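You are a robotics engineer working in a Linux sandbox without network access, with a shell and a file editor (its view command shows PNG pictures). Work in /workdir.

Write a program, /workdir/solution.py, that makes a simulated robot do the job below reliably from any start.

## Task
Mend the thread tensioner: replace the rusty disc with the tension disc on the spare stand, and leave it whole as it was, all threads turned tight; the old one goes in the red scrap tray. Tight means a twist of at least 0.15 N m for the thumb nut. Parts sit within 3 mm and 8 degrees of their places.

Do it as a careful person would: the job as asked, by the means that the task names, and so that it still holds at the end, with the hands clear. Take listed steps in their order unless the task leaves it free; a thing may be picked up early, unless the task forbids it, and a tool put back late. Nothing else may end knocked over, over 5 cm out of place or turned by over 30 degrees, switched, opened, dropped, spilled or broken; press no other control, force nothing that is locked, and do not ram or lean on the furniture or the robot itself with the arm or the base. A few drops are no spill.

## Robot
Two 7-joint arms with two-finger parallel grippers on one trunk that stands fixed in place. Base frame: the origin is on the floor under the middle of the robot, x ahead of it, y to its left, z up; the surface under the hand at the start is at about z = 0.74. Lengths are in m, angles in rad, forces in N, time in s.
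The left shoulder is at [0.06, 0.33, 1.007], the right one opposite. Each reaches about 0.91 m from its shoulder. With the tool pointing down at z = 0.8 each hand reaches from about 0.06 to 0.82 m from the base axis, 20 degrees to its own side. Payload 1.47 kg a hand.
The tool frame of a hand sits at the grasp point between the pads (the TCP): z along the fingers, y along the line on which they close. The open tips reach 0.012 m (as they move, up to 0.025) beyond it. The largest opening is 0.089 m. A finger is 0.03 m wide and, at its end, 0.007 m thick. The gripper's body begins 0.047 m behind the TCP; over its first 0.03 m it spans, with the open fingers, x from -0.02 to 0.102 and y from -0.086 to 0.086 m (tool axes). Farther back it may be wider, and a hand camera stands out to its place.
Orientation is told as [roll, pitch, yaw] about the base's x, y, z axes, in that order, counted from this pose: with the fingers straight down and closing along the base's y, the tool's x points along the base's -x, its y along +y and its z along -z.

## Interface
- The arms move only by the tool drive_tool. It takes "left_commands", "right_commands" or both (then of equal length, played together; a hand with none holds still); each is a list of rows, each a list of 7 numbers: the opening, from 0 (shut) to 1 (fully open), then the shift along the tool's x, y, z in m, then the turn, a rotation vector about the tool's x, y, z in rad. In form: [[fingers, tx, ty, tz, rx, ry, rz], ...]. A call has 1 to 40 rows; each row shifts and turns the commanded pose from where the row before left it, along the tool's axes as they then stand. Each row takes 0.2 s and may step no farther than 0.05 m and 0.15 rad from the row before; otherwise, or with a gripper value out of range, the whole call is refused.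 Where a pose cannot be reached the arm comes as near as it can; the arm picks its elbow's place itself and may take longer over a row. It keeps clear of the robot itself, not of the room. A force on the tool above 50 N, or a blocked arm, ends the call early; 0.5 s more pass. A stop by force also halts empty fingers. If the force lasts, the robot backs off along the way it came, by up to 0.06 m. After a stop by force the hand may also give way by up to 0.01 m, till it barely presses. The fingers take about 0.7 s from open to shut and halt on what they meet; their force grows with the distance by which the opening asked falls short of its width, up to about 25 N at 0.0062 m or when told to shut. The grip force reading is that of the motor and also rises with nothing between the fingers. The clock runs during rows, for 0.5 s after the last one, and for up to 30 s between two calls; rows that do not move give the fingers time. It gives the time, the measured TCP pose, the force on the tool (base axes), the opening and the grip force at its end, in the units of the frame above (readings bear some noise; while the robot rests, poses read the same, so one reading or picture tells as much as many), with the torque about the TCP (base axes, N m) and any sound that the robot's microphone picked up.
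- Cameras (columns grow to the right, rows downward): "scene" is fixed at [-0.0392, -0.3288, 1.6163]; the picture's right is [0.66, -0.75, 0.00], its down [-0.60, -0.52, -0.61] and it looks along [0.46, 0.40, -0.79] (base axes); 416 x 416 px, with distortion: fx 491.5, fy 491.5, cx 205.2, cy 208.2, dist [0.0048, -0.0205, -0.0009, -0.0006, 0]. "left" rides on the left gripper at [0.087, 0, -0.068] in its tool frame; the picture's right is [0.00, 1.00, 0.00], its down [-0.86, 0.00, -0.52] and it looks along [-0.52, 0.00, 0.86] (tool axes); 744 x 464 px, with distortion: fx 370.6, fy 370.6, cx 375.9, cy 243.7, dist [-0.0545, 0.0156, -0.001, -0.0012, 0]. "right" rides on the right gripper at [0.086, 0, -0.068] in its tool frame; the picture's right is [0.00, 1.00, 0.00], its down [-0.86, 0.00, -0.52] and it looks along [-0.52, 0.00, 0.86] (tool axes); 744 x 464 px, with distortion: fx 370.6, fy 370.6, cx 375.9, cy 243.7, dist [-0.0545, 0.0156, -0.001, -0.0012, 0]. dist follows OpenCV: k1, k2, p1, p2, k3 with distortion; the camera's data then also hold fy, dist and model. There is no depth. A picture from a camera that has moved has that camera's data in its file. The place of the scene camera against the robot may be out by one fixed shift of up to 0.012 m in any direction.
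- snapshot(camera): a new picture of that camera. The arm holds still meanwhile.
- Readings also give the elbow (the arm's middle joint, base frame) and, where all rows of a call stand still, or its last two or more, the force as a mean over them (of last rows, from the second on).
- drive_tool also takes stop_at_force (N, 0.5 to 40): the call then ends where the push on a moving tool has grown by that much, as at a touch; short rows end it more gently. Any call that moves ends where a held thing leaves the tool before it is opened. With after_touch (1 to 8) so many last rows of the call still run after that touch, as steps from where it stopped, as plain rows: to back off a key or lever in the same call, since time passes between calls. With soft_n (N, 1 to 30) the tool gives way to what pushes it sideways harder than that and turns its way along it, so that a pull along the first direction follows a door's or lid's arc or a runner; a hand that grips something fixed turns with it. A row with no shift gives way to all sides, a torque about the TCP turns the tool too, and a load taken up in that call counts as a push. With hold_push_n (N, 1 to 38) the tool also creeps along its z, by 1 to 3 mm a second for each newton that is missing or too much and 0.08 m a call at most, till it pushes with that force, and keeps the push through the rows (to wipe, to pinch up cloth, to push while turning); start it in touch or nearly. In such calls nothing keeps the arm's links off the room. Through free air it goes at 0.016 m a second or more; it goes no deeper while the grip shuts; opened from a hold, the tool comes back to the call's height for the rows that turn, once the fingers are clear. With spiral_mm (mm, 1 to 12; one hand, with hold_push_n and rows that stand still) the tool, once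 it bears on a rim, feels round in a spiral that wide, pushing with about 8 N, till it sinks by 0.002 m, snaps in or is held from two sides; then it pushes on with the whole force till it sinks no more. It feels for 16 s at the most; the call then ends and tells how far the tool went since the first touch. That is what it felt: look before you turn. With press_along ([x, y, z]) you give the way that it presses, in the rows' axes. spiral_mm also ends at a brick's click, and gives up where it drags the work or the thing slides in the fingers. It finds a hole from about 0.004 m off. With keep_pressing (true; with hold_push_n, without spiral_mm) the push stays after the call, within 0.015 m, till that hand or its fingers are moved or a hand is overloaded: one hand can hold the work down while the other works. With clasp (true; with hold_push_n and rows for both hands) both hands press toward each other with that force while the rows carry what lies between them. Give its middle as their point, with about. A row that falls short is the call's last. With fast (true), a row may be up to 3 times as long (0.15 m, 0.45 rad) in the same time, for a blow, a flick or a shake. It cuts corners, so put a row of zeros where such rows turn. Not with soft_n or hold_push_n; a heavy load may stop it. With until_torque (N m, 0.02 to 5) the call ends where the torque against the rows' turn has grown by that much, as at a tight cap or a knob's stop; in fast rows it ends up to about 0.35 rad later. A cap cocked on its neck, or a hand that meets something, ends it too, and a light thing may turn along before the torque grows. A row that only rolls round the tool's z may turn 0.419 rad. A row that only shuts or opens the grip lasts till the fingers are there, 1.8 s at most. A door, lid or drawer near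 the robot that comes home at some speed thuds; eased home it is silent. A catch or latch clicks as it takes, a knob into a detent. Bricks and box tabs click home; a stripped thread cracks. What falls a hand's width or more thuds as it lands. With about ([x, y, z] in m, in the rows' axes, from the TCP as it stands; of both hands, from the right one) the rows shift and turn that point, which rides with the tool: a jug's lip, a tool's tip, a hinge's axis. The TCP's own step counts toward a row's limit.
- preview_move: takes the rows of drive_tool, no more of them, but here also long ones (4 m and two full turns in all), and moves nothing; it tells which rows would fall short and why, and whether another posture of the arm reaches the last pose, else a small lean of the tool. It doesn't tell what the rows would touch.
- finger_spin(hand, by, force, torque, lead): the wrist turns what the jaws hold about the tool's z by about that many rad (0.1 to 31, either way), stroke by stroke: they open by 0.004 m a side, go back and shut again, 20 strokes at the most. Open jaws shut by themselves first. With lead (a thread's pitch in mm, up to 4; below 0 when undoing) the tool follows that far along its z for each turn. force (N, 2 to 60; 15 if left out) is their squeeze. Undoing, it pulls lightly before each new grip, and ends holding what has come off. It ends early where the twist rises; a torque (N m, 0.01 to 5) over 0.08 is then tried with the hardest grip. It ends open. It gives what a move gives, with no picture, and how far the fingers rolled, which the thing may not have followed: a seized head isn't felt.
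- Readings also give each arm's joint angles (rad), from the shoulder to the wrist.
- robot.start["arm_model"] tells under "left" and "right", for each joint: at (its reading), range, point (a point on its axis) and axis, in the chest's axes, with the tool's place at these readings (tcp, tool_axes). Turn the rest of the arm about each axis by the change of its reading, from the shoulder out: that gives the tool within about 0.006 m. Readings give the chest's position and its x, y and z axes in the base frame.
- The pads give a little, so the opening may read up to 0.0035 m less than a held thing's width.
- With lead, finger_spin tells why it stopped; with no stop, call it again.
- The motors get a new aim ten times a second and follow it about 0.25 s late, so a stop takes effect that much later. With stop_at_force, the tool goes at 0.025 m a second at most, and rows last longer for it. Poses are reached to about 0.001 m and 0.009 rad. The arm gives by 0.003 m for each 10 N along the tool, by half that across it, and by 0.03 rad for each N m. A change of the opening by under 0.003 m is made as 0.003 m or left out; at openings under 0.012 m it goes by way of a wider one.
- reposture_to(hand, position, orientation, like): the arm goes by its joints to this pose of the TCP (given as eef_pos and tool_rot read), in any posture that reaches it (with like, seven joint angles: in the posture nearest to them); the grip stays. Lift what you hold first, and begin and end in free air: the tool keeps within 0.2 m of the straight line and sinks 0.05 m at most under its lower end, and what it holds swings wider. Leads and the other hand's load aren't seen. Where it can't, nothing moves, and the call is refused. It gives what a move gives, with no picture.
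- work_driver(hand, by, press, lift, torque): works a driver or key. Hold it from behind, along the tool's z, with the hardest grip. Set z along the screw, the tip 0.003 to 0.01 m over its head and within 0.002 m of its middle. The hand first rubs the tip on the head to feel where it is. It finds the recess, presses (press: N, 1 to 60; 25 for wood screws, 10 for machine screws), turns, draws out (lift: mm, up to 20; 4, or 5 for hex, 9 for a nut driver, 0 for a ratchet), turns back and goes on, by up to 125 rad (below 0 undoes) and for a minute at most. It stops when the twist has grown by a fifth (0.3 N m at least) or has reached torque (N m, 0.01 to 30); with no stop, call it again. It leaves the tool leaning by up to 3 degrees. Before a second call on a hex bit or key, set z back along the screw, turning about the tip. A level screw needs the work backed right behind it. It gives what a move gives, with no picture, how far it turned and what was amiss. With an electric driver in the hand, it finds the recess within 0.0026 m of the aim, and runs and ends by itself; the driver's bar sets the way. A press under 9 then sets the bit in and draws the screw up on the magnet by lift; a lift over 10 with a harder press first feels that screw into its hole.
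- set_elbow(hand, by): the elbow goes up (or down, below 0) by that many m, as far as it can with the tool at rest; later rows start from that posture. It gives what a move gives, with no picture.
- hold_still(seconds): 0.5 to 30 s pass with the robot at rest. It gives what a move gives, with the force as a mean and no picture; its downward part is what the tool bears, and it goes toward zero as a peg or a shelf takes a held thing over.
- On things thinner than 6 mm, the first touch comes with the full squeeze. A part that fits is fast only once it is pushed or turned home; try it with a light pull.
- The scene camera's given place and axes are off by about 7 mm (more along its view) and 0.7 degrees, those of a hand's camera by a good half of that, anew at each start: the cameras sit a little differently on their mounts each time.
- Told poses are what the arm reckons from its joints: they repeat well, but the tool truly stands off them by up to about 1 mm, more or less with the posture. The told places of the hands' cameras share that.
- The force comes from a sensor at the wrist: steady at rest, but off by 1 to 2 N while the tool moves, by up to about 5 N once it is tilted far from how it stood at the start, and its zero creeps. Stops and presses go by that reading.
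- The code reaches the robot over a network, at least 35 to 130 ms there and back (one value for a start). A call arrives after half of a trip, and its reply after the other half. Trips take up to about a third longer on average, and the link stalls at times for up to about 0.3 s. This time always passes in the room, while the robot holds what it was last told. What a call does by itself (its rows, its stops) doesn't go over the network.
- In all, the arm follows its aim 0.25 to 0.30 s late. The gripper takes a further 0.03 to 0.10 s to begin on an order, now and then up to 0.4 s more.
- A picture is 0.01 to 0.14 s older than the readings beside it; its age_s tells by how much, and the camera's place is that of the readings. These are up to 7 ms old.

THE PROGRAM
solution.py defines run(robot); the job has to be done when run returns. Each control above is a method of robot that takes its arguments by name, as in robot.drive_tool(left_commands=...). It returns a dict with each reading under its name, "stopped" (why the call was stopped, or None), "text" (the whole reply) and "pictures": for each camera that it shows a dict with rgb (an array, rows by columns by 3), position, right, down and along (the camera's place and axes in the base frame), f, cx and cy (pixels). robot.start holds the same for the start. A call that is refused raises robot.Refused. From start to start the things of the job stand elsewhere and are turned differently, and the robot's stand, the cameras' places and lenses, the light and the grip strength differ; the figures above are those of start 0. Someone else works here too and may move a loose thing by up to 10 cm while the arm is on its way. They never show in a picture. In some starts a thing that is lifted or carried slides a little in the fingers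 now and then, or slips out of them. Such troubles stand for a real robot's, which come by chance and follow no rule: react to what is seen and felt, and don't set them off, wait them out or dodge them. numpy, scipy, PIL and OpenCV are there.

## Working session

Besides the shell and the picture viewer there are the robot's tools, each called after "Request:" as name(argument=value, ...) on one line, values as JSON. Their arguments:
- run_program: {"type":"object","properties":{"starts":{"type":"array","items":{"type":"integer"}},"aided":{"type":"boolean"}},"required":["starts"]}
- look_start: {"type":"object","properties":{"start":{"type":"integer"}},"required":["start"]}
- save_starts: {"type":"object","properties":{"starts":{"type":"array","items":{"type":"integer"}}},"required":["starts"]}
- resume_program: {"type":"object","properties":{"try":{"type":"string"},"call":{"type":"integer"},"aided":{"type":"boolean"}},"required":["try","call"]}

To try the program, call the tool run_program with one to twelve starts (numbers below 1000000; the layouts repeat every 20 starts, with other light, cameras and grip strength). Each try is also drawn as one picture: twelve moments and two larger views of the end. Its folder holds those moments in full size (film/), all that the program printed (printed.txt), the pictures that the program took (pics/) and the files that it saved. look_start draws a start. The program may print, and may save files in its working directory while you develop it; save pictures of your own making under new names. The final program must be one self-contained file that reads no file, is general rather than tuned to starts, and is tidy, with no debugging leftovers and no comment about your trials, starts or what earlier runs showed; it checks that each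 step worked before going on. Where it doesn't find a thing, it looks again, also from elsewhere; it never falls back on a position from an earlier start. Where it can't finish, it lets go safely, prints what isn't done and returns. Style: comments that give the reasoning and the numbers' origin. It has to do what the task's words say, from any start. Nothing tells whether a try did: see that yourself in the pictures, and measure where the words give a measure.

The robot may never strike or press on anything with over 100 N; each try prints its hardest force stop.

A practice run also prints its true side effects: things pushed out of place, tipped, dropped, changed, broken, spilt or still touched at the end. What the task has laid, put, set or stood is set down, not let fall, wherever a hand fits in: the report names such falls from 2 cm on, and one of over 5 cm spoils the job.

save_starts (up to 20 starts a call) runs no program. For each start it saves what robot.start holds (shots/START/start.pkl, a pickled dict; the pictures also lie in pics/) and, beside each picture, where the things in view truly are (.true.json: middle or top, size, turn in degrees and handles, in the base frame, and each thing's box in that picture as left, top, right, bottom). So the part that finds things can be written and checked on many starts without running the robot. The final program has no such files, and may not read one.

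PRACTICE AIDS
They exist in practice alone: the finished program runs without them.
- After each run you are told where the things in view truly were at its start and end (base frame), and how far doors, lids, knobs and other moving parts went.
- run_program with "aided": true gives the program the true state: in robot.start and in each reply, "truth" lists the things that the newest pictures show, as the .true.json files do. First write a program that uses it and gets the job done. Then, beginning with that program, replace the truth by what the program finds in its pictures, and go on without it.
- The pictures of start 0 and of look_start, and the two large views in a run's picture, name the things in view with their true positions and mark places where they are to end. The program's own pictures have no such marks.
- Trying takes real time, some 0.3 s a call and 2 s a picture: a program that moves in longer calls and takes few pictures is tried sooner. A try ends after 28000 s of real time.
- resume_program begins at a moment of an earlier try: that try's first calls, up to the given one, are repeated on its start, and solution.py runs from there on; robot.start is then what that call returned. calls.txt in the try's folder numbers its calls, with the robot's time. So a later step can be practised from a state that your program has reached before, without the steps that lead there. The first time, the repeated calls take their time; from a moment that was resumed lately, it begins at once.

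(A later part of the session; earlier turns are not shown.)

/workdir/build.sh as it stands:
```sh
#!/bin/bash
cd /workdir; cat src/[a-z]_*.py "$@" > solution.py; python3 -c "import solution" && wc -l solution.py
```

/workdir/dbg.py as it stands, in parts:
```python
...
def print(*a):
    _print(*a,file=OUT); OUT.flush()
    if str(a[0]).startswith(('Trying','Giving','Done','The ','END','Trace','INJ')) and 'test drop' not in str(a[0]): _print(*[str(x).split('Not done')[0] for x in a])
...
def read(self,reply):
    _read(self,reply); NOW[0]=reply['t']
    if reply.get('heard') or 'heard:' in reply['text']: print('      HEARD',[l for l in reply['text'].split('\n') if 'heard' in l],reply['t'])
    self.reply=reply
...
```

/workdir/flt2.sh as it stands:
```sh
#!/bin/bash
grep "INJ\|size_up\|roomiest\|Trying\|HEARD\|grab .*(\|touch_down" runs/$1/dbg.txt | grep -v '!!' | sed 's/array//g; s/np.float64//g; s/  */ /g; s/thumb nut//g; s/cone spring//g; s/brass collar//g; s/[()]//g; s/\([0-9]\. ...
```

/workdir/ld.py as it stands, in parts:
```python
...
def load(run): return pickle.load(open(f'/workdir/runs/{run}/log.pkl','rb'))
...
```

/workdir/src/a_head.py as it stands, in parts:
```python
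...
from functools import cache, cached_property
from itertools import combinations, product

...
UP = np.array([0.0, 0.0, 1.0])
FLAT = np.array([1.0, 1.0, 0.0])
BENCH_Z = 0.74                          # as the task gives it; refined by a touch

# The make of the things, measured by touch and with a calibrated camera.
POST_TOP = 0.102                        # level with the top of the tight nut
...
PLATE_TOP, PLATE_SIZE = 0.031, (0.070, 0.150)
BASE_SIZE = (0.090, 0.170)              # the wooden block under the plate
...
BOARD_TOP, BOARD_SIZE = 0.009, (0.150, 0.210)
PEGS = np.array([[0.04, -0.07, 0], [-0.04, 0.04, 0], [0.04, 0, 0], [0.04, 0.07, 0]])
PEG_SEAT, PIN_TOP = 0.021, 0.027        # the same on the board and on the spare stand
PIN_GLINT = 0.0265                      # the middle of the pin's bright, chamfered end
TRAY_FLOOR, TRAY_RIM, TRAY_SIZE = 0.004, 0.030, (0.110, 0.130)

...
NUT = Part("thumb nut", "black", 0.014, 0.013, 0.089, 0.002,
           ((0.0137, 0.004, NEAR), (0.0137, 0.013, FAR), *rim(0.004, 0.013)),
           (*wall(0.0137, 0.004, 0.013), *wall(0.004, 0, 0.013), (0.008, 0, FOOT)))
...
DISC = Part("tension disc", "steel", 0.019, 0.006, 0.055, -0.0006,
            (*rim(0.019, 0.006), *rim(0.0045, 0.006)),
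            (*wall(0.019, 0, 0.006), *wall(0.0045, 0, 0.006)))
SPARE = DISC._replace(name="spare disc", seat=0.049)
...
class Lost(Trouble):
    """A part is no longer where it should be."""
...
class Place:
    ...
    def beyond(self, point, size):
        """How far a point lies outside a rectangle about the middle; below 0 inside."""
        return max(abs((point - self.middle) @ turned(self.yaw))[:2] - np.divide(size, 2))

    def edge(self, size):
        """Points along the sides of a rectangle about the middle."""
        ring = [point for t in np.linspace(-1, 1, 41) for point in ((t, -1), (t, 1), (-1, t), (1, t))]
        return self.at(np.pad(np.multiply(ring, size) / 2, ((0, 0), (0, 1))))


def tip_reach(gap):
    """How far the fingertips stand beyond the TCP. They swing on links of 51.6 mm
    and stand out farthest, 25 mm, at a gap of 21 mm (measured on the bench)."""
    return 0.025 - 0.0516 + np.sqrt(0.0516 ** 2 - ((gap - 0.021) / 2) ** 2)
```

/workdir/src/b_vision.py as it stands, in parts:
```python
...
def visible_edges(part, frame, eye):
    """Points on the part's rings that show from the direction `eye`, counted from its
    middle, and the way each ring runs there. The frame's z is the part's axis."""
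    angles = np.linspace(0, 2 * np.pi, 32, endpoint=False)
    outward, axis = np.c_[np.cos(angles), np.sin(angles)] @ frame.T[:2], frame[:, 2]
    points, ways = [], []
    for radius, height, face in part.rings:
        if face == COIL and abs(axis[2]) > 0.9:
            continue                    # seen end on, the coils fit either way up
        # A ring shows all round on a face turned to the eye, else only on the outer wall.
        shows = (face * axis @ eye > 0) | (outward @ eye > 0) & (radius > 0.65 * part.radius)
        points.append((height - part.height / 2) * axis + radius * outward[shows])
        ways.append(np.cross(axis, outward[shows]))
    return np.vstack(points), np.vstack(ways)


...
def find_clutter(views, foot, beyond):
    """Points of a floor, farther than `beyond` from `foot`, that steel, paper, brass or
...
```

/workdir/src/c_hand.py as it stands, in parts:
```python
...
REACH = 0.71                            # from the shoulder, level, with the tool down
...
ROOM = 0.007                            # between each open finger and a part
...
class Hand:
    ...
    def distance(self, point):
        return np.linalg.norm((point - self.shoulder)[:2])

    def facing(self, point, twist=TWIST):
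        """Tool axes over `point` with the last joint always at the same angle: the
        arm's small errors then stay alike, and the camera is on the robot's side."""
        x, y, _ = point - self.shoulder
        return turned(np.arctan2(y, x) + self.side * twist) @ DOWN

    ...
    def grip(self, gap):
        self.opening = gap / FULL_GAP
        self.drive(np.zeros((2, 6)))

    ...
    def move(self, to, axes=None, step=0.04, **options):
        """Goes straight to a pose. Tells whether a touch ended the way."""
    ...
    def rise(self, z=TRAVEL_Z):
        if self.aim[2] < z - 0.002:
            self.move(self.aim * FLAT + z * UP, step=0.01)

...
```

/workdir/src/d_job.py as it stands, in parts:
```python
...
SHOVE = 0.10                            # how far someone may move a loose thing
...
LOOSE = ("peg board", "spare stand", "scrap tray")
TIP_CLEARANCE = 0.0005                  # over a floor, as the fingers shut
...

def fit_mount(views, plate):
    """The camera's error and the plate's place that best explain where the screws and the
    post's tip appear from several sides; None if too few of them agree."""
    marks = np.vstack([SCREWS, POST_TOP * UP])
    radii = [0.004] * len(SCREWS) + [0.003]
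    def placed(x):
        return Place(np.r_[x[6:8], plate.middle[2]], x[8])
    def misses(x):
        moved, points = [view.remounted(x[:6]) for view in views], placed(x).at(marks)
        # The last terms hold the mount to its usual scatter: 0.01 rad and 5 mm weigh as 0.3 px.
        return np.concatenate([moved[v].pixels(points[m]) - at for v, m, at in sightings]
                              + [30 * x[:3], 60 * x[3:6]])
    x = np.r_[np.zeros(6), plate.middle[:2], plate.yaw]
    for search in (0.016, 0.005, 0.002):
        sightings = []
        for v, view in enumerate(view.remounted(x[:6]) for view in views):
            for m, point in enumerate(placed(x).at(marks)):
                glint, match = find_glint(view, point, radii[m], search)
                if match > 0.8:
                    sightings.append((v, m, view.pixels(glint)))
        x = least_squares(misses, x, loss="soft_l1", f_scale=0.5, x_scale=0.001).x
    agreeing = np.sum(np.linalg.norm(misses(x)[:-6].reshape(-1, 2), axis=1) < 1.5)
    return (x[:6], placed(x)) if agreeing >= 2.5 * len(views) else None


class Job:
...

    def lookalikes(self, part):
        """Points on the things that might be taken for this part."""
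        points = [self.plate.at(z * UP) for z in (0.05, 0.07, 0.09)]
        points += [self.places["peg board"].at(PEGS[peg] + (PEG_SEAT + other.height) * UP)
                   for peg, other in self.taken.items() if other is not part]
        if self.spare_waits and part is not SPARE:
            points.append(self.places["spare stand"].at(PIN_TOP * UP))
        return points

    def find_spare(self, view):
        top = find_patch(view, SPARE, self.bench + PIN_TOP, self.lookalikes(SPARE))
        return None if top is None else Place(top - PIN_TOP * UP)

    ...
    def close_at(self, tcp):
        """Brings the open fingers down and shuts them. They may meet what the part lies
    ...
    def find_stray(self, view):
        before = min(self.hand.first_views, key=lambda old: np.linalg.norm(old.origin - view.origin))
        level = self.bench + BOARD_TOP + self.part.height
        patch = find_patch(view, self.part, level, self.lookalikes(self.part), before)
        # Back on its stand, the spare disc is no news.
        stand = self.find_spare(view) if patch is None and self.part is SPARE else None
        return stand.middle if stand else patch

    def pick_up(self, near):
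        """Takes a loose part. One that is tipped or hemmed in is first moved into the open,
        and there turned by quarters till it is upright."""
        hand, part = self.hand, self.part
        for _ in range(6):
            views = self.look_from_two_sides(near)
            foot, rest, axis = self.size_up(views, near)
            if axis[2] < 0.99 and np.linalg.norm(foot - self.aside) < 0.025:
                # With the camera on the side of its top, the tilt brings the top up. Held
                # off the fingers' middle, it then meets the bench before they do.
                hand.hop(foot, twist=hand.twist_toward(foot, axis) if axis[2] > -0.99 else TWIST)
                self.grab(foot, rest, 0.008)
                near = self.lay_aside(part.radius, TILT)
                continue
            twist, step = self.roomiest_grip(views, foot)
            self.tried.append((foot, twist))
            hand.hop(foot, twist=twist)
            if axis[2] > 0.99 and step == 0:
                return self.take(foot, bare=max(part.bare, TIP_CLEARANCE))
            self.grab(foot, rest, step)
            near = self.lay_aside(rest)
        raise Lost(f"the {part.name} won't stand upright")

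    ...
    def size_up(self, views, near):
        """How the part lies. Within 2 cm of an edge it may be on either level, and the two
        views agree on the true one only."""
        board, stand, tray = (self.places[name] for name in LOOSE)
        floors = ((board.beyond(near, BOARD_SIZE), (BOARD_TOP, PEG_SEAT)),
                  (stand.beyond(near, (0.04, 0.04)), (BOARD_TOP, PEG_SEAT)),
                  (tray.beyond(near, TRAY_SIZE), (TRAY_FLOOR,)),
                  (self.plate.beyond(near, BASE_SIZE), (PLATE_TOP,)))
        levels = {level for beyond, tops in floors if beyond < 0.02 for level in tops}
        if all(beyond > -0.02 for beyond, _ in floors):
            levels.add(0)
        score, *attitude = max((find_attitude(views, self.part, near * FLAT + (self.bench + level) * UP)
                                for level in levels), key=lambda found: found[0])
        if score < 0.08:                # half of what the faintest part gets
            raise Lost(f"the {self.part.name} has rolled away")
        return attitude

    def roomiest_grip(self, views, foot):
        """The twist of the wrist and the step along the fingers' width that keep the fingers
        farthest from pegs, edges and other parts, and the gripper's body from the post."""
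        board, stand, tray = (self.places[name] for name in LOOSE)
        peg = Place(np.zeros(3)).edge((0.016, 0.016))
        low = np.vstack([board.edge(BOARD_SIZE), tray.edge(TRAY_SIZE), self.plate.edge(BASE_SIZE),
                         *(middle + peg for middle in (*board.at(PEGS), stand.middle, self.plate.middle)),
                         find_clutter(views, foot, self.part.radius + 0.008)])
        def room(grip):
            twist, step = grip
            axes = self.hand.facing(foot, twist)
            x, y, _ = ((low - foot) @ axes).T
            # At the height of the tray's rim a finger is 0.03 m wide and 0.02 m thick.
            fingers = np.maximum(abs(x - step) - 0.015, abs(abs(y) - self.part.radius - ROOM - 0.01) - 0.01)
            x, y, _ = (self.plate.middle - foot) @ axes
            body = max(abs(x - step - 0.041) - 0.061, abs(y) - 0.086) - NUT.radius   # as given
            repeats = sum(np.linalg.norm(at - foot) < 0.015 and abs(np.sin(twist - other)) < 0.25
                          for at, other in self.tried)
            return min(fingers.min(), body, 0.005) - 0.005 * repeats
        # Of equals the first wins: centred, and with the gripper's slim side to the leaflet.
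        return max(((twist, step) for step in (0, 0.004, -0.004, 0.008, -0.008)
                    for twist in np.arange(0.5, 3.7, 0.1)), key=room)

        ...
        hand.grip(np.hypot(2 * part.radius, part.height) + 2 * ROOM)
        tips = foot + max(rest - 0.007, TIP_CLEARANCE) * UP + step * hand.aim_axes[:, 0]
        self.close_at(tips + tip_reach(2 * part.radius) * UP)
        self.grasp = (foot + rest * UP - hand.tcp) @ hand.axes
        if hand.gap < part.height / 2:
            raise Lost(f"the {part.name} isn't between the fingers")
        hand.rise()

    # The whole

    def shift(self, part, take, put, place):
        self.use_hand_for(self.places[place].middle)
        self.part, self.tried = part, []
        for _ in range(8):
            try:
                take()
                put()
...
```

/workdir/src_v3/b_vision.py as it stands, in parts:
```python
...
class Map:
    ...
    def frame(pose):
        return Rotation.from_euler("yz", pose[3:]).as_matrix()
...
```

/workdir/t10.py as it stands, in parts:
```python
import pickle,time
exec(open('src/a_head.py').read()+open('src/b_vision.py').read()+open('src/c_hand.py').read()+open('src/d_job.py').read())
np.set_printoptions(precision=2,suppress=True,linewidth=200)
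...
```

```bash
cd /workdir && rm -rf src_v4 && cp -r src src_v4 && python3 - <<'E'
import re
def sub(f,a,b):
    s=open(f).read(); assert s.count(a)==1,(f,a,s.count(a)); open(f,'w').write(s.replace(a,b))
A,B,D='src/a_head.py','src/b_vision.py','src/d_job.py'
sub(A,"from itertools import combinations, product","from itertools import combinations")
sub(A,"""FLAT = np.array([1.0, 1.0, 0.0])
""","""FLAT = np.array([1.0, 1.0, 0.0])
CIRCLE = np.array([[np.cos(angle), np.sin(angle), 0] for angle in np.arange(32) * np.pi / 16])
""")
sub(A,"""PEG_SEAT, PIN_TOP = 0.021, 0.027        # the same on the board and on the spare stand
""","""PEG_SEAT, PIN_TOP = 0.021, 0.027        # the same on the board and on the spare stand
PEG_RADIUS = 0.009                      # below the seat
""")
sub(A,"""    def edge(self, size):
        \"\"\"Points along the sides of a rectangle about the middle.\"\"\"
        ring = [point for t in np.linspace(-1, 1, 41) for point in ((t, -1), (t, 1), (-1, t), (1, t))]
        return self.at(np.pad(np.multiply(ring, size) / 2, ((0, 0), (0, 1))))
""","""    def edge(self, size, height):
        \"\"\"Points along the sides of a rectangle about the middle.\"\"\"
        ring = [point for t in np.linspace(-1, 1, 61) for point in ((t, -1), (t, 1), (-1, t), (1, t))]
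        return self.at(np.insert(np.multiply(ring, size) / 2, 2, height, axis=1))
""")
sub(B,"""    angles = np.linspace(0, 2 * np.pi, 32, endpoint=False)
    outward, axis = np.c_[np.cos(angles), np.sin(angles)] @ frame.T[:2], frame[:, 2]
""","""    outward, axis = CIRCLE @ frame.T, frame[:, 2]
""")
sub(D,'''        points = [self.plate.at(z * UP) for z in (0.05, 0.07, 0.09)]
        points += [self.places["peg board"].at(PEGS[peg] + (PEG_SEAT + other.height) * UP)
                   for peg, other in self.taken.items() if other is not part]
        if self.spare_waits and part is not SPARE:
            points.append(self.places["spare stand"].at(PIN_TOP * UP))
        return points
''','''        points = [self.plate.at(z * UP) for z in (0.05, 0.07, 0.09)]
        return points + [top for other, top in self.waiting() if other.colour == part.colour
                         and other is not part]
''')
sub(D,'''    def lookalikes(self, part):
''','''    def waiting(self):
        """The parts that sit on pegs, as (part, the middle of its top)."""
        for peg, part in self.taken.items():
            yield part, self.places["peg board"].at(PEGS[peg] + (PEG_SEAT + part.height) * UP)
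        if self.spare_waits and "spare stand" in self.places:
            yield SPARE, self.places["spare stand"].at((PEG_SEAT + SPARE.height) * UP)

    def lookalikes(self, part):
''')
sub(D,'''def fit_mount(views, plate):''','''def half_width(part, axis, way):
    """How far a part with this axis reaches from its middle along a direction."""
    cos = min(abs(axis @ way), 1)
    return part.radius * np.sqrt(1 - cos ** 2) + part.height / 2 * cos


def fit_mount(views, plate):''')
sub(D,"self.grab(foot, rest, 0.008)","self.grab(foot, rest, axis, 0.008)")
sub(D,"twist, step = self.roomiest_grip(views, foot)","twist, step = self.roomiest_grip(views, foot, axis)")
sub(D,"self.grab(foot, rest, step)\n","self.grab(foot, rest, axis, step)\n")
sub(D,"(stand.beyond(near, (0.04, 0.04)), (BOARD_TOP, PEG_SEAT)),","(stand.beyond(near, STAND_SIZE), (BOARD_TOP, PEG_SEAT)),")
sub(A,"""PIN_GLINT =""","""STAND_SIZE = (0.090, 0.090)             # about its peg, however it is turned
PIN_GLINT =""")
s=open(D).read()
i,j=s.index("    def roomiest_grip"),s.index("    # The whole")
s=s[:i]+'''    def obstacles(self, views, foot):
        """Points on the upper edges of what stands round a loose part, counted from its foot."""
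        board, stand, tray = (self.places[name] for name in LOOSE)
        rounds = [(DISC.radius, self.plate.at(POST_TOP * UP))]
        rounds += [(PEG_RADIUS, peg + PEG_SEAT * UP) for peg in (*board.at(PEGS), stand.middle)]
        rounds += [(part.radius, top) for part, top in self.waiting()]
        points = np.vstack([
            board.edge(BOARD_SIZE, BOARD_TOP), tray.edge(TRAY_SIZE, TRAY_RIM),
            self.plate.edge(BASE_SIZE, PLATE_TOP), *(top + radius * CIRCLE for radius, top in rounds),
            find_clutter(views, foot, self.part.radius + 0.008) + 0.01 * UP]) - foot
        return points[points[:, 2] > 0.003]

    def roomiest_grip(self, views, foot, axis):
        """The twist of the wrist and the step along the fingers' width that keep the fingers
        farthest from obstacles as they shut, and the gripper's body from the post."""
        obstacles = self.obstacles(views, foot)
        # A finger is 30 mm wide and 7 mm thick; from 20 mm above its tip, twice as thick.
        thickness = np.where(obstacles[:, 2] > 0.02, 0.014, 0.007)
        def room(grip):
            twist, step = grip
            axes = self.hand.facing(foot, twist)
            x, y, _ = (obstacles @ axes).T
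            out = abs(y) - half_width(self.part, axis, axes[:, 1])
            fingers = np.max([abs(x - step) - 0.015, -out, out - ROOM - thickness], axis=0)
            x, y, _ = (self.plate.middle - foot) @ axes
            body = max(abs(x - step - 0.041) - 0.061, abs(y) - 0.086) - NUT.radius   # as given
            repeats = sum(np.linalg.norm(at - foot) < 0.015 and abs(np.sin(twist - other)) < 0.25
                          for at, other in self.tried)
            return min(fingers.min(), body, 0.005) - 0.005 * repeats
        # Of equals the first wins: centred, and with the gripper's slim side to the leaflet.
        return max(((twist, step) for step in (0, 0.004, -0.004, 0.008, -0.008)
                    for twist in np.arange(0.5, 3.7, 0.1)), key=room)

    def grab(self, foot, rest, axis, step):
        """Lifts the part as it lies, with the tips 7 mm below its middle or on the floor."""
        hand, part = self.hand, self.part
        half, sidestep = half_width(part, axis, hand.aim_axes[:, 1]), step * hand.aim_axes[:, 0]
        hand.grip(2 * (half + ROOM))
        self.close_at(foot + sidestep + (max(rest - 0.007, TIP_CLEARANCE) + tip_reach(2 * half)) * UP)
        self.grasp = (foot + rest * UP - hand.tcp) @ hand.axes
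        if hand.gap < part.height / 2:
            raise Lost(f"the {part.name} isn't between the fingers")
        # The step leads away from obstacles, so also out from under a part on its peg.
        hand.move(hand.aim + sidestep + 0.002 * UP)
        hand.rise()

'''+s[j:]
open(D,'w').write(s)
E
sed -i 's/^SEED=1/SEED=1/' inj2.py; ./build.sh dbg.py inj2.py
```

```text
1302 solution.py
```

Request:
run_program(starts=[100,114,102,103,105,101], aided=true)

```text
start 100: the program ran to its end; ended at 1154 s after 621 calls; force stops 0; side effects: none; picture: runs/021_start100/film.png
truly, at the start (base frame, m): felt washer middle [0.48, 0.11, 0.786], turned -90.0 degrees; tension disc middle [0.584, -0.088, 0.764], turned -65.0 degrees; tension disc middle [0.48, 0.11, 0.798], turned -90.0 degrees; brass collar middle [0.48, 0.11, 0.805], turned -90.0 degrees; cone spring middle [0.48, 0.11, 0.819], turned -90.0 degrees; thumb nut middle [0.48, 0.11, 0.835], turned -90.0 degrees; rusty disc middle [0.48, 0.11, 0.792], turned -90.0 degrees; red scrap tray top [0.345, -0.193, 0.744], turned -85.0 degrees; scrap tray middle [0.345, -0.193, 0.755], turned -85.0 degrees; spare stand middle [0.575, -0.092, 0.754], turned -65.0 degrees; peg board middle [0.48, 0.36, 0.754], turned -90.0 degrees; leaflet middle [0.701, 0.223, 0.873], turned -99.0 degrees
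truly, at the end (base frame, m): felt washer middle [0.48, 0.11, 0.786], turned -90.0 degrees; tension disc middle [0.584, -0.088, 0.764], turned -65.0 degrees; tension disc middle [0.48, 0.11, 0.798], turned -90.0 degrees; brass collar middle [0.52, 0.359, 0.765], turned -176.0 degrees; cone spring middle [0.44, 0.398, 0.771], turned 65.0 degrees; thumb nut middle [0.537, 0.249, 0.753], turned 90.0 degrees; rusty disc middle [0.48, 0.11, 0.792], turned -90.0 degrees; peg board middle [0.48, 0.36, 0.754], turned -90.0 degrees; scrap tray middle [0.345, -0.193, 0.755], turned -85.0 degrees
INJ thumb nut None t=288
INJ thumb nut ([-27, 219, 15], 180) t=413
INJ thumb nut ([8, 205, 15], 0) t=534
INJ cone spring ([-70, 38, 9], 98) t=615
INJ cone spring ([164, 367, 9], 98) t=748
Trying again: something is in the way of the cone spring.
INJ cone spring ([7, 196, 19], 0) t=908
INJ brass collar ([-18, 303, 13], 0) t=983
INJ brass collar ([68, 115, 4], 180) t=1066
Done: the spare disc is fitted, the nut is tight and the rusty disc is in the tray.
END t=1154 pics=116

start 114: the program ran to its end; ended at 1088 s after 569 calls; force stops 0; side effects: none; picture: runs/021_start114/film.png
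truly, at the start (base frame, m): tension disc middle [0.57, 0.068, 0.764], turned -80.0 degrees; tension disc middle [0.53, 0.21, 0.798], turned -90.0 degrees; brass collar middle [0.53, 0.21, 0.805], turned -90.0 degrees; cone spring middle [0.53, 0.21, 0.819], turned -90.0 degrees; thumb nut middle [0.53, 0.21, 0.835], turned -90.0 degrees; rusty disc middle [0.53, 0.21, 0.792], turned -90.0 degrees; red scrap tray top [0.469, -0.087, 0.744], turned -66.0 degrees; scrap tray middle [0.469, -0.087, 0.755], turned -66.0 degrees; spare stand middle [0.561, 0.066, 0.754], turned -80.0 degrees
truly, at the end (base frame, m): tension disc middle [0.57, 0.068, 0.764], turned -80.0 degrees; tension disc middle [0.53, 0.21, 0.798], turned -90.0 degrees; brass collar middle [0.573, 0.458, 0.765], turned 130.0 degrees; cone spring middle [0.493, 0.498, 0.771], turned -39.0 degrees; thumb nut middle [0.572, 0.389, 0.767], turned -180.0 degrees; rusty disc middle [0.53, 0.21, 0.792], turned -90.0 degrees; peg board middle [0.532, 0.459, 0.754], turned -90.0 degrees
INJ thumb nut ([31, 272, 15], 180) t=272
INJ thumb nut ([-8, 203, 15], 180) t=407
INJ thumb nut ([-1, 253, 15], 0) t=542
INJ cone spring ([36, 372, 10], 0) t=617
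INJ cone spring ([-2, 189, 18], 98) t=697
INJ cone spring ([-97, 246, 9], 98) t=821
INJ brass collar ([-34, 322, 13], 0) t=992
INJ brass collar ([-98, 297, 4], 180) t=1030
Done: the spare disc is fitted, the nut is tight and the rusty disc is in the tray.
END t=1088 pics=109

start 102: the program ran to its end; ended at 1056 s after 552 calls; force stops 0; side effects: none; picture: runs/021_start102/film.png
truly, at the start (base frame, m): tension disc middle [0.538, -0.086, 0.764], turned -59.0 degrees; tension disc middle [0.43, 0.11, 0.798], turned -90.0 degrees; brass collar middle [0.43, 0.11, 0.805], turned -90.0 degrees; cone spring middle [0.43, 0.11, 0.819], turned -90.0 degrees; thumb nut middle [0.43, 0.11, 0.835], turned -90.0 degrees; rusty disc middle [0.43, 0.11, 0.792], turned -90.0 degrees; red scrap tray top [0.353, -0.123, 0.744], turned -121.0 degrees; scrap tray middle [0.353, -0.123, 0.755], turned -121.0 degrees; spare stand middle [0.53, -0.091, 0.754], turned -59.0 degrees; peg board middle [0.43, 0.36, 0.754], turned -90.0 degrees; leaflet middle [0.721, 0.153, 0.873], turned -89.0 degrees
truly, at the end (base frame, m): tension disc middle [0.538, -0.086, 0.764], turned -59.0 degrees; tension disc middle [0.43, 0.11, 0.798], turned -90.0 degrees; brass collar middle [0.471, 0.359, 0.765], turned 71.0 degrees; cone spring middle [0.39, 0.398, 0.771], turned -95.0 degrees; thumb nut middle [0.47, 0.289, 0.767], turned -130.0 degrees; rusty disc middle [0.43, 0.11, 0.792], turned -90.0 degrees; red scrap tray top [0.353, -0.123, 0.744], turned -121.0 degrees; peg board middle [0.43, 0.36, 0.754], turned -90.0 degrees
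INJ thumb nut ([0, 206, 15], 180) t=278
INJ thumb nut ([-17, 220, 15], 0) t=416
INJ thumb nut ([6, 168, 15], 0) t=458
INJ cone spring ([39, 107, 10], 0) t=534
INJ cone spring ([-35, 180, 18], 98) t=613
INJ cone spring ([39, 203, 18], 98) t=746
INJ brass collar ([44, 274, 13], 0) t=915
INJ brass collar ([-55, 176, 13], 0) t=1000
Done: the spare disc is fitted, the nut is tight and the rusty disc is in the tray.
END t=1056 pics=108

start 103: the program ran to its end; ended at 874 s after 452 calls; force stops 0; side effects: none; picture: runs/021_start103/film.png
truly, at the start (base frame, m): tension disc middle [0.489, -0.027, 0.764], turned -97.0 degrees; tension disc middle [0.43, 0.21, 0.798], turned -90.0 degrees; brass collar middle [0.43, 0.21, 0.805], turned -90.0 degrees; cone spring middle [0.43, 0.21, 0.819], turned -90.0 degrees; thumb nut middle [0.43, 0.21, 0.835], turned -90.0 degrees; rusty disc middle [0.43, 0.21, 0.792], turned -90.0 degrees; red scrap tray top [0.289, -0.09, 0.744], turned -84.0 degrees; peg board middle [0.43, 0.46, 0.754], turned -90.0 degrees; scrap tray middle [0.289, -0.09, 0.755], turned -84.0 degrees; spare stand middle [0.48, -0.025, 0.754], turned -97.0 degrees
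truly, at the end (base frame, m): tension disc middle [0.43, 0.21, 0.798], turned -90.0 degrees; brass collar middle [0.47, 0.459, 0.765], turned -13.0 degrees; cone spring middle [0.391, 0.499, 0.771], turned -124.0 degrees; thumb nut middle [0.47, 0.389, 0.767], turned 152.0 degrees; rusty disc middle [0.43, 0.21, 0.792], turned -90.0 degrees; red scrap tray top [0.289, -0.09, 0.744], turned -84.0 degrees; peg board middle [0.43, 0.46, 0.754], turned -90.0 degrees
Trying again: it slipped out of the fingers.
INJ thumb nut ([27, 304, 19], 32) t=325
INJ thumb nut ([19, 223, 15], 0) t=418
INJ cone spring ([-28, 310, 19], 0) t=496
Trying again: the cone spring isn't between the fingers.
INJ cone spring ([-62, 114, 9], 98) t=578
INJ cone spring ([-59, 258, 19], 0) t=696
INJ brass collar ([-19, 160, 13], 0) t=772
INJ brass collar ([-36, 186, 13], 0) t=817
Done: the spare disc is fitted, the nut is tight and the rusty disc is in the tray.
END t=874 pics=102

start 105: the program ran to its end; ended at 813 s after 440 calls; force stops 0; side effects: none; picture: runs/021_start105/film.png
truly, at the start (base frame, m): tension disc middle [0.491, -0.028, 0.764], turned -91.0 degrees; tension disc middle [0.43, 0.16, 0.798], turned -90.0 degrees; brass collar middle [0.43, 0.16, 0.805], turned -90.0 degrees; cone spring middle [0.43, 0.16, 0.819], turned -90.0 degrees; thumb nut middle [0.43, 0.16, 0.835], turned -90.0 degrees; rusty disc middle [0.43, 0.16, 0.792], turned -90.0 degrees; red scrap tray top [0.365, -0.176, 0.744], turned -86.0 degrees; scrap tray middle [0.365, -0.176, 0.755], turned -86.0 degrees; spare stand middle [0.481, -0.027, 0.754], turned -91.0 degrees; peg board middle [0.43, 0.41, 0.754], turned -90.0 degrees
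truly, at the end (base frame, m): brass collar middle [0.47, 0.409, 0.765], turned -114.0 degrees; cone spring middle [0.391, 0.449, 0.771], turned -130.0 degrees; thumb nut middle [0.471, 0.339, 0.767], turned 34.0 degrees; peg board middle [0.43, 0.41, 0.754], turned -90.0 degrees
INJ thumb nut ([42, 281, 15], 0) t=269
INJ thumb nut ([-18, 120, 6], 0) t=315
INJ thumb nut ([-58, 123, 6], 0) t=353
INJ cone spring ([-22, 207, 19], 0) t=430
INJ cone spring ([18, 163, 19], 0) t=468
INJ cone spring ([-59, 304, 18], 98) t=555
INJ brass collar ([-23, 185, 13], 0) t=706
INJ brass collar ([68, 104, 4], 0) t=755
Done: the spare disc is fitted, the nut is tight and the rusty disc is in the tray.
END t=813 pics=98

start 101: the program ran to its end; ended at 493 s after 207 calls; force stops 0; side effects: tn nut on the floor; picture: runs/021_start101/film.png
truly, at the start (base frame, m): tension disc middle [0.603, 0.053, 0.764], turned -104.0 degrees; tension disc middle [0.58, 0.21, 0.798], turned -90.0 degrees; brass collar middle [0.58, 0.21, 0.805], turned -90.0 degrees; cone spring middle [0.58, 0.21, 0.819], turned -90.0 degrees; thumb nut middle [0.58, 0.21, 0.835], turned -90.0 degrees; rusty disc middle [0.58, 0.21, 0.792], turned -90.0 degrees; red scrap tray top [0.515, -0.128, 0.744], turned -118.0 degrees; scrap tray middle [0.515, -0.128, 0.755], turned -118.0 degrees; spare stand middle [0.594, 0.056, 0.754], turned -104.0 degrees; peg board middle [0.58, 0.46, 0.754], turned -90.0 degrees
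truly, at the end (base frame, m): tension disc middle [0.603, 0.053, 0.764], turned -104.0 degrees; tension disc middle [0.58, 0.21, 0.798], turned -90.0 degrees; brass collar middle [0.58, 0.21, 0.805], turned -90.0 degrees; cone spring middle [0.58, 0.21, 0.819], turned -90.0 degrees; rusty disc middle [0.58, 0.21, 0.792], turned -90.0 degrees; red scrap tray top [0.515, -0.128, 0.744], turned -118.0 degrees; peg board middle [0.58, 0.46, 0.754], turned -90.0 degrees
INJ thumb nut ([-6, 131, 14], 90) t=285
INJ thumb nut ([20, 266, 15], 0) t=425
INJ thumb nut ([1626, 1224, -726], 90) t=468
Giving up: it found no way there; nothing moved. 
END t=493 pics=47
```

```bash
cd /workdir && ./flt2.sh 021_start100 | tail -48; tail -8 runs/021_start101/dbg.txt | cut -c1-200; python3 - <<'E'
import pickle
L=pickle.load(open('/workdir/runs/021_start100/log.pkl','rb')); last=None
for i,p in enumerate(L):
    for t in p['truth']:
        if t['name']=='thumb nut' and i>60 and (t['centre'],t['tilt'])!=last: last=(t['centre'],t['tilt']); print(i,p['tag'],last)
E
```

```text
 | gap 0.0276
 size_up  '#40', [-119.4, 89.8, 0. ], 'tilt 180 yaw 0', [0.49], [-0.8, 0.6, 0.6], 180
 | gap 0.0273
 touch_down  2.99, [ 1.5, -1. , -2.1, 2.8, 0.9, 0.5, -2.8], [0.084, 0.5869, 1.155], 30.22
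 size_up  '#42', [-131. , 119.7, 0. ], 'tilt 0 yaw 0', [0.44], [-1.5, 1.6, 0.6], 0
 roomiest_grip  [0.5 0. ]
 HEARD ['heard: thud'] 531.6
INJ  [8, 205, 15], 0 t=534
 size_up  '#49', [ 5.4, 204.4, 9. ], 'tilt 0 yaw 0', [0.2, 0.4], [-2.1, 0.3, 0.6], 0
 roomiest_grip  [0.8 0. ]
INJ  [-70, 38, 9], 98 t=615
 size_up  '#61', [-71.4, 37.1, 0. ], 'tilt 99 yaw 80', [0.24], [-0.9, -0. , 0.2], 98
 roomiest_grip  [0.5 0. ]
 | gap 0.0199
 size_up  '#63', [-121.6, 89.1, 0. ], 'tilt 99 yaw 110', [0.25], [-1.1, -0. , 0.2], 98
 | gap 0.0196
 touch_down  5.25, [ 1.5, -1. , -2.1, 2.8, 0.9, 0.5, -2.8], [0.0832, 0.589, 1.1511], 29.12
 size_up  '#65', [-122.9, 100.1, 0. ], 'tilt 0 yaw 0', [0.24], [-1.4, 1. , -0.9], 0
 roomiest_grip  [0.5 0. ]
INJ  [164, 367, 9], 98 t=748
 size_up  '#72', [160. , 368.5, 0. ], 'tilt 99 yaw -40', [0.19], [-3.5, 2.4, 0.2], 98
 roomiest_grip  [0.5 0. ]
Trying again: something is in the way of the .
 size_up  '#76', [160.3, 365.3, 0. ], 'tilt 99 yaw -40', [0.21], [-3.1, -0.8, 0.2], 98
 roomiest_grip  [0.8 0. ]
 | gap 0.0199
 size_up  '#78', [-118.5, 92.5, 0. ], 'tilt 99 yaw -50', [0.27], [-3. , 3.4, 0.2], 98
 | gap 0.0199
 touch_down  6.03, [ 1.5, -1. , -2.1, 2.8, 0.9, 0.5, -2.8], [0.0839, 0.5891, 1.1529], 29.62
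 size_up  '#80', [-121.5, 98. , 0. ], 'tilt 0 yaw 0', [0.25], [-0.9, 0.8, -0.9], 0
 roomiest_grip  [0.5 0. ]
 HEARD ['heard: thud'] 904.7
INJ  [7, 196, 19], 0 t=908
 size_up  '#87', [ 5. , 195.9, 9. ], 'tilt 0 yaw 0', [0.15, 0.32], [-1.5, 0.8, -0.9], 0
 roomiest_grip  [2.3 0. ]
INJ  [-18, 303, 13], 0 t=983
 size_up  '#99', [-19.7, 301.6, 9. ], 'tilt 0 yaw 0', [0.29, 0.5], [-1.2, -0.6, 0.1], 0
 roomiest_grip  [3.4 4. ]
 | gap 0.0255
 size_up  '#101', [-120.3, 89.9, 0. ], 'tilt 0 yaw 0', [0.6], [-1.8, 0.7, 0.1], 0
 roomiest_grip  [0.5 0. ]
 HEARD ['heard: thud'] 1062.7
INJ  [68, 115, 4], 180 t=1066
 size_up  '#108', [ 65.7, 114.5, 0. ], 'tilt 0 yaw 0', [0.58], [-1.8, 0.4, 0.1], 180
 roomiest_grip  [1.5 8. ]
 | gap 0.0252
 size_up  '#110', [-120.7, 89.9, 0. ], 'tilt 0 yaw 0', [0.59], [-1.2, 0.7, 0.1], 180
 roomiest_grip  [0.5 0. ]
  find_stray thumb nut  ('#43', None, [2.409, 1.548, 0.014])
  find_stray thumb nut  ('#44', None, [2.409, 1.548, 0.014])
  find_stray thumb nut  ('#45', None, [2.409, 1.548, 0.014])
  find_stray thumb nut  ('#46', array([ 998.6, -242.7,  762.3]), [2.409, 1.548, 0.014])
    !! look_from_two_sides thumb nut  Refused it found no way there; nothing moved
  !! retrieve thumb nut  Refused it found no way there; nothing moved
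Giving up: it found no way there; nothing moved. Not done: thumb nut; cone spring; brass collar.
END t=493 pics=47
61 look_from_two_sides cone spring  ([0.521, 0.289, 0.768], 0)
83  ([0.521, 0.289, 0.767], 0)
104  ([0.534, 0.248, 0.753], 151)
109 look_from_two_sides brass collar  ([0.537, 0.249, 0.753], 149)
```

```bash
cd /workdir && python3 - <<'E'
def sub(f,a,b):
    s=open(f).read(); assert s.count(a)==1,(f,a,s.count(a)); open(f,'w').write(s.replace(a,b))
D='src/d_job.py'
sub(D,'''        # Back on its stand, the spare disc is no news.
        stand = self.find_spare(view) if patch is None and self.part is SPARE else None
        return stand.middle if stand else patch
''','''        if patch is not None and self.hand.distance(patch) < REACH + SHOVE:
            return patch
        # Back on its stand, the spare disc is no news.
        stand = self.find_spare(view) if self.part is SPARE else None
        return stand.middle if stand else None
''')
E
./build.sh dbg.py inj.py
```

```text
1300 solution.py
```

Request:
run_program(starts=[106,107,108,109,110,111], aided=true)

```text
start 106: the program ran to its end; ended at 1103 s after 642 calls; force stops 0; side effects: none; picture: runs/022_start106/film.png
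truly, at the start (base frame, m): tension disc middle [0.41, 0.072, 0.764], turned -78.0 degrees; tension disc middle [0.43, 0.21, 0.798], turned -90.0 degrees; brass collar middle [0.43, 0.21, 0.805], turned -90.0 degrees; cone spring middle [0.43, 0.21, 0.819], turned -90.0 degrees; thumb nut middle [0.43, 0.21, 0.835], turned -90.0 degrees; rusty disc middle [0.43, 0.21, 0.792], turned -90.0 degrees; red scrap tray top [0.464, -0.136, 0.744], turned -70.0 degrees; peg board middle [0.43, 0.46, 0.754], turned -90.0 degrees; spare stand middle [0.4, 0.07, 0.754], turned -78.0 degrees; scrap tray middle [0.464, -0.136, 0.755], turned -70.0 degrees
truly, at the end (base frame, m): tension disc middle [0.431, 0.21, 0.792], turned -86.0 degrees; tension disc middle [0.43, 0.21, 0.798], turned -19.0 degrees; brass collar middle [0.423, 0.233, 0.774], turned 117.0 degrees; cone spring middle [0.39, 0.499, 0.771], turned 0.0 degrees; thumb nut middle [0.47, 0.389, 0.767], turned 66.0 degrees; rusty disc middle [0.468, -0.136, 0.747], turned -122.0 degrees; red scrap tray top [0.464, -0.136, 0.744], turned -70.0 degrees; peg board middle [0.43, 0.46, 0.754], turned -90.0 degrees
INJ thumb nut f=0.23 ([132, -43, 6], 180) t=276
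INJ cone spring f=0.76 ([-26, 197, 19], 0) t=438
INJ brass collar f=0.13 ([30, -12, 43], 86) t=509
INJ spare disc f=0.08 ([-20, -107, 12], 0) t=750
INJ tension disc f=0.26 ([18, 202, 12], 180) t=830
INJ brass collar f=0.98 ([-7, 24, 34], 0) t=949
Trying again: something is in the way of the brass collar.
Trying again: something is in the way of the brass collar.
Trying again: something is in the way of the brass collar.
Trying again: something is in the way of the brass collar.
Trying again: something is in the way of the brass collar.
Trying again: something is in the way of the brass collar.
Trying again: something is in the way of the brass collar.
Giving up: the brass collar keeps getting away. 
END t=1103 pics=131

start 107: the program ran to its end; ended at 656 s after 319 calls; force stops 0; side effects: none; picture: runs/022_start107/film.png
truly, at the start (base frame, m): tension disc middle [0.577, -0.07, 0.764], turned -117.0 degrees; tension disc middle [0.48, 0.11, 0.798], turned -90.0 degrees; brass collar middle [0.48, 0.11, 0.805], turned -90.0 degrees; cone spring middle [0.48, 0.11, 0.819], turned -90.0 degrees; thumb nut middle [0.48, 0.11, 0.835], turned -90.0 degrees; rusty disc middle [0.48, 0.11, 0.792], turned -90.0 degrees; red scrap tray top [0.419, -0.125, 0.744], turned -108.0 degrees; scrap tray middle [0.419, -0.125, 0.755], turned -108.0 degrees; spare stand middle [0.568, -0.066, 0.754], turned -117.0 degrees; peg board middle [0.48, 0.36, 0.754], turned -90.0 degrees
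truly, at the end (base frame, m): tension disc middle [0.577, -0.07, 0.764], turned -117.0 degrees; tension disc middle [0.48, 0.109, 0.798], turned -90.0 degrees; brass collar middle [0.49, 0.145, 0.774], turned 48.0 degrees; cone spring middle [0.441, 0.398, 0.771], turned -72.0 degrees; thumb nut middle [0.52, 0.288, 0.767], turned 95.0 degrees; rusty disc middle [0.48, 0.109, 0.792], turned -90.0 degrees; red scrap tray top [0.419, -0.125, 0.744], turned -108.0 degrees; peg board middle [0.48, 0.36, 0.754], turned -90.0 degrees
INJ thumb nut f=0.47 ([-30, 161, 15], 0) t=274
INJ cone spring f=0.49 ([-16, 128, 10], 0) t=349
INJ brass collar f=0.06 ([10, 35, 34], 180) t=457
Trying again: something is in the way of the brass collar.
Trying again: something is in the way of the brass collar.
Trying again: something is in the way of the brass collar.
Trying again: something is in the way of the brass collar.
Trying again: something is in the way of the brass collar.
Trying again: something is in the way of the brass collar.
Trying again: something is in the way of the brass collar.
Giving up: the brass collar keeps getting away. 
END t=656 pics=74

start 108: the program ran to its end; ended at 1046 s after 613 calls; force stops 0; side effects: tn worn was dropped, not set down; rusty disc was let fall 12 cm into its place; picture: runs/022_start108/film.png
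truly, at the start (base frame, m): tension disc middle [0.543, -0.139, 0.764], turned -98.0 degrees; tension disc middle [0.43, 0.06, 0.798], turned -90.0 degrees; brass collar middle [0.43, 0.06, 0.805], turned -90.0 degrees; cone spring middle [0.43, 0.06, 0.819], turned -90.0 degrees; thumb nut middle [0.43, 0.06, 0.835], turned -90.0 degrees; rusty disc middle [0.43, 0.06, 0.792], turned -90.0 degrees; red scrap tray top [0.359, -0.185, 0.744], turned -91.0 degrees; scrap tray middle [0.359, -0.185, 0.755], turned -91.0 degrees; spare stand middle [0.533, -0.138, 0.754], turned -98.0 degrees; peg board middle [0.43, 0.31, 0.754], turned -90.0 degrees; leaflet middle [0.742, 0.153, 0.873], turned -81.0 degrees
truly, at the end (base frame, m): tension disc middle [0.43, 0.06, 0.792], turned -43.0 degrees; tension disc middle [0.431, 0.06, 0.798], turned -150.0 degrees; brass collar middle [0.433, 0.086, 0.774], turned -8.0 degrees; cone spring middle [0.39, 0.35, 0.771], turned -57.0 degrees; thumb nut middle [0.47, 0.239, 0.767], turned 137.0 degrees; rusty disc middle [0.361, -0.186, 0.747], turned 101.0 degrees; peg board middle [0.43, 0.31, 0.754], turned -90.0 degrees; scrap tray middle [0.359, -0.187, 0.755], turned -92.0 degrees
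Trying again: the thumb nut has slid in the fingers.
Trying again: it slipped out of the fingers.
INJ tension disc f=0.78 ([12, 204, 12], 180) t=428
INJ rusty disc f=0.82 ([-57, -227, 7], 180) t=546
INJ spare disc f=0.54 ([53, -115, 3], 0) t=690
Trying again: it slipped out of the fingers.
INJ tension disc f=0.03 ([39, 292, 12], 180) t=804
Trying again: the brass collar or its peg isn't to be seen on the peg board.
INJ brass collar f=0.93 ([3, 27, 34], 0) t=907
Trying again: something is in the way of the brass collar.
Trying again: something is in the way of the brass collar.
Trying again: something is in the way of the brass collar.
Trying again: something is in the way of the brass collar.
Trying again: something is in the way of the brass collar.
Trying again: something is in the way of the brass collar.
Giving up: the brass collar keeps getting away. 
END t=1046 pics=142

start 109: the program ran to its end; ended at 445 s after 198 calls; force stops 0; side effects: none; picture: runs/022_start109/film.png
truly, at the start (base frame, m): tension disc middle [0.553, 0.01, 0.764], turned -101.0 degrees; tension disc middle [0.48, 0.16, 0.798], turned -90.0 degrees; brass collar middle [0.48, 0.16, 0.805], turned -90.0 degrees; cone spring middle [0.48, 0.16, 0.819], turned -90.0 degrees; thumb nut middle [0.48, 0.16, 0.835], turned -90.0 degrees; rusty disc middle [0.48, 0.16, 0.792], turned -90.0 degrees; red scrap tray top [0.395, -0.135, 0.744], turned -63.0 degrees; scrap tray middle [0.395, -0.135, 0.755], turned -63.0 degrees; peg board middle [0.48, 0.41, 0.754], turned -90.0 degrees; spare stand middle [0.543, 0.012, 0.754], turned -101.0 degrees
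truly, at the end (base frame, m): tension disc middle [0.48, 0.16, 0.798], turned -90.0 degrees; brass collar middle [0.48, 0.16, 0.805], turned -90.0 degrees; cone spring middle [0.479, 0.16, 0.819], turned -107.0 degrees; thumb nut middle [0.491, 0.188, 0.776], turned -124.0 degrees; rusty disc middle [0.48, 0.16, 0.792], turned -90.0 degrees; peg board middle [0.48, 0.41, 0.754], turned -90.0 degrees
INJ thumb nut f=0.04 ([11, 29, 36], 180) t=270
Trying again: something is in the way of the thumb nut.
Trying again: something is in the way of the thumb nut.
Trying again: something is in the way of the thumb nut.
Trying again: something is in the way of the thumb nut.
Trying again: something is in the way of the thumb nut.
Trying again: something is in the way of the thumb nut.
Trying again: something is in the way of the thumb nut.
Giving up: the thumb nut keeps getting away. 
END t=445 pics=51

start 110: the program ran to its end; ended at 1807 s after 988 calls; force stops 0; side effects: tn worn was dropped, not set down; rusty disc was let fall 9 cm into its place; picture: runs/022_start110/film.png
truly, at the start (base frame, m): tension disc middle [0.635, -0.174, 0.764], turned -103.0 degrees; tension disc middle [0.53, 0.06, 0.798], turned -90.0 degrees; brass collar middle [0.53, 0.06, 0.805], turned -90.0 degrees; cone spring middle [0.53, 0.06, 0.819], turned -90.0 degrees; thumb nut middle [0.53, 0.06, 0.835], turned -90.0 degrees; rusty disc middle [0.53, 0.06, 0.792], turned -90.0 degrees; red scrap tray top [0.417, -0.211, 0.744], turned -94.0 degrees; peg board middle [0.53, 0.31, 0.754], turned -90.0 degrees; scrap tray middle [0.417, -0.211, 0.755], turned -94.0 degrees; leaflet middle [0.761, 0.156, 0.873], turned -97.0 degrees; spare stand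 middle [0.625, -0.172, 0.754], turned -103.0 degrees
truly, at the end (base frame, m): tension disc middle [0.531, 0.06, 0.792], turned 175.0 degrees; tension disc middle [0.531, 0.06, 0.798], turned -120.0 degrees; brass collar middle [0.531, 0.06, 0.805], turned -32.0 degrees; cone spring middle [0.53, 0.059, 0.819], turned -122.0 degrees; thumb nut middle [0.53, 0.06, 0.835], turned -176.0 degrees; rusty disc middle [0.418, -0.212, 0.747], turned -131.0 degrees; red scrap tray top [0.417, -0.211, 0.744], turned -94.0 degrees; peg board middle [0.53, 0.31, 0.754], turned -90.0 degrees; scrap tray middle [0.417, -0.211, 0.755], turned -94.0 degrees
INJ cone spring f=0.07 ([-32, 51, 39], 98) t=312
Trying again: it slipped out of the fingers.
INJ brass collar f=0.96 ([38, 231, 19], 32) t=504
INJ tension disc f=0.69 ([28, 216, 12], 0) t=621
INJ rusty disc f=0.99 ([-110, -256, 7], 0) t=763
INJ spare disc f=0.01 ([32, -166, 3], 180) t=834
INJ tension disc f=0.03 ([36, 292, 12], 0) t=916
Trying again: the tension disc has slid in the fingers.
Trying again: it slipped out of the fingers.
INJ brass collar f=0.05 ([37, 231, 19], 31) t=1065
Trying again: it slipped out of the fingers.
INJ cone spring f=0.15 ([-6, 217, 19], 180) t=1172
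Trying again: it slipped out of the fingers.
INJ thumb nut f=0.24 ([79, -62, 6], 180) t=1412
Trying again: something is in the way of the thumb nut.
Trying again: something is in the way of the thumb nut.
Trying again: it slipped out of the fingers.
Done: the spare disc is fitted, the nut is tight and the rusty disc is in the tray.
END t=1808 pics=185

start 111: the program ran to its end; ended at 1135 s after 647 calls; force stops 0; side effects: none; picture: runs/022_start111/film.png
truly, at the start (base frame, m): tension disc middle [0.513, 0.088, 0.764], turned -79.0 degrees; tension disc middle [0.43, 0.21, 0.798], turned -90.0 degrees; brass collar middle [0.43, 0.21, 0.805], turned -90.0 degrees; cone spring middle [0.43, 0.21, 0.819], turned -90.0 degrees; thumb nut middle [0.43, 0.21, 0.835], turned -90.0 degrees; rusty disc middle [0.43, 0.21, 0.792], turned -90.0 degrees; red scrap tray top [0.427, -0.094, 0.744], turned -110.0 degrees; scrap tray middle [0.427, -0.094, 0.755], turned -110.0 degrees; spare stand middle [0.504, 0.086, 0.754], turned -79.0 degrees; peg board middle [0.43, 0.46, 0.754], turned -90.0 degrees; leaflet middle [0.726, 0.229, 0.873], turned -85.0 degrees
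truly, at the end (base frame, m): tension disc middle [0.43, 0.209, 0.792], turned 130.0 degrees; tension disc middle [0.43, 0.21, 0.798], turned 62.0 degrees; brass collar middle [0.442, 0.233, 0.774], turned -74.0 degrees; cone spring middle [0.39, 0.5, 0.771], turned -10.0 degrees; thumb nut middle [0.471, 0.39, 0.767], turned 81.0 degrees; rusty disc middle [0.428, -0.094, 0.747], turned -99.0 degrees; red scrap tray top [0.427, -0.094, 0.744], turned -110.0 degrees; peg board middle [0.43, 0.46, 0.754], turned -90.0 degrees
INJ thumb nut f=0.96 ([31, 120, 6], 0) t=270
Trying again: the cone spring has slid in the fingers.
INJ brass collar f=0.67 ([25, 155, 13], 0) t=421
Trying again: it slipped out of the fingers.
INJ tension disc f=0.86 ([21, 283, 12], 180) t=561
INJ rusty disc f=0.67 ([-3, -179, 3], 0) t=638
INJ spare disc f=0.02 ([49, -115, 12], 180) t=717
Trying again: it slipped out of the fingers.
INJ tension disc f=0.75 ([0, 0, 52], 180) t=855
INJ brass collar f=0.93 ([12, 24, 34], 0) t=941
Trying again: something is in the way of the brass collar.
Trying again: something is in the way of the brass collar.
Trying again: something is in the way of the brass collar.
Trying again: something is in the way of the brass collar.
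Trying again: something is in the way of the brass collar.
Trying again: something is in the way of the brass collar.
Trying again: something is in the way of the brass collar.
Giving up: the brass collar keeps getting away. 
END t=1135 pics=145
```

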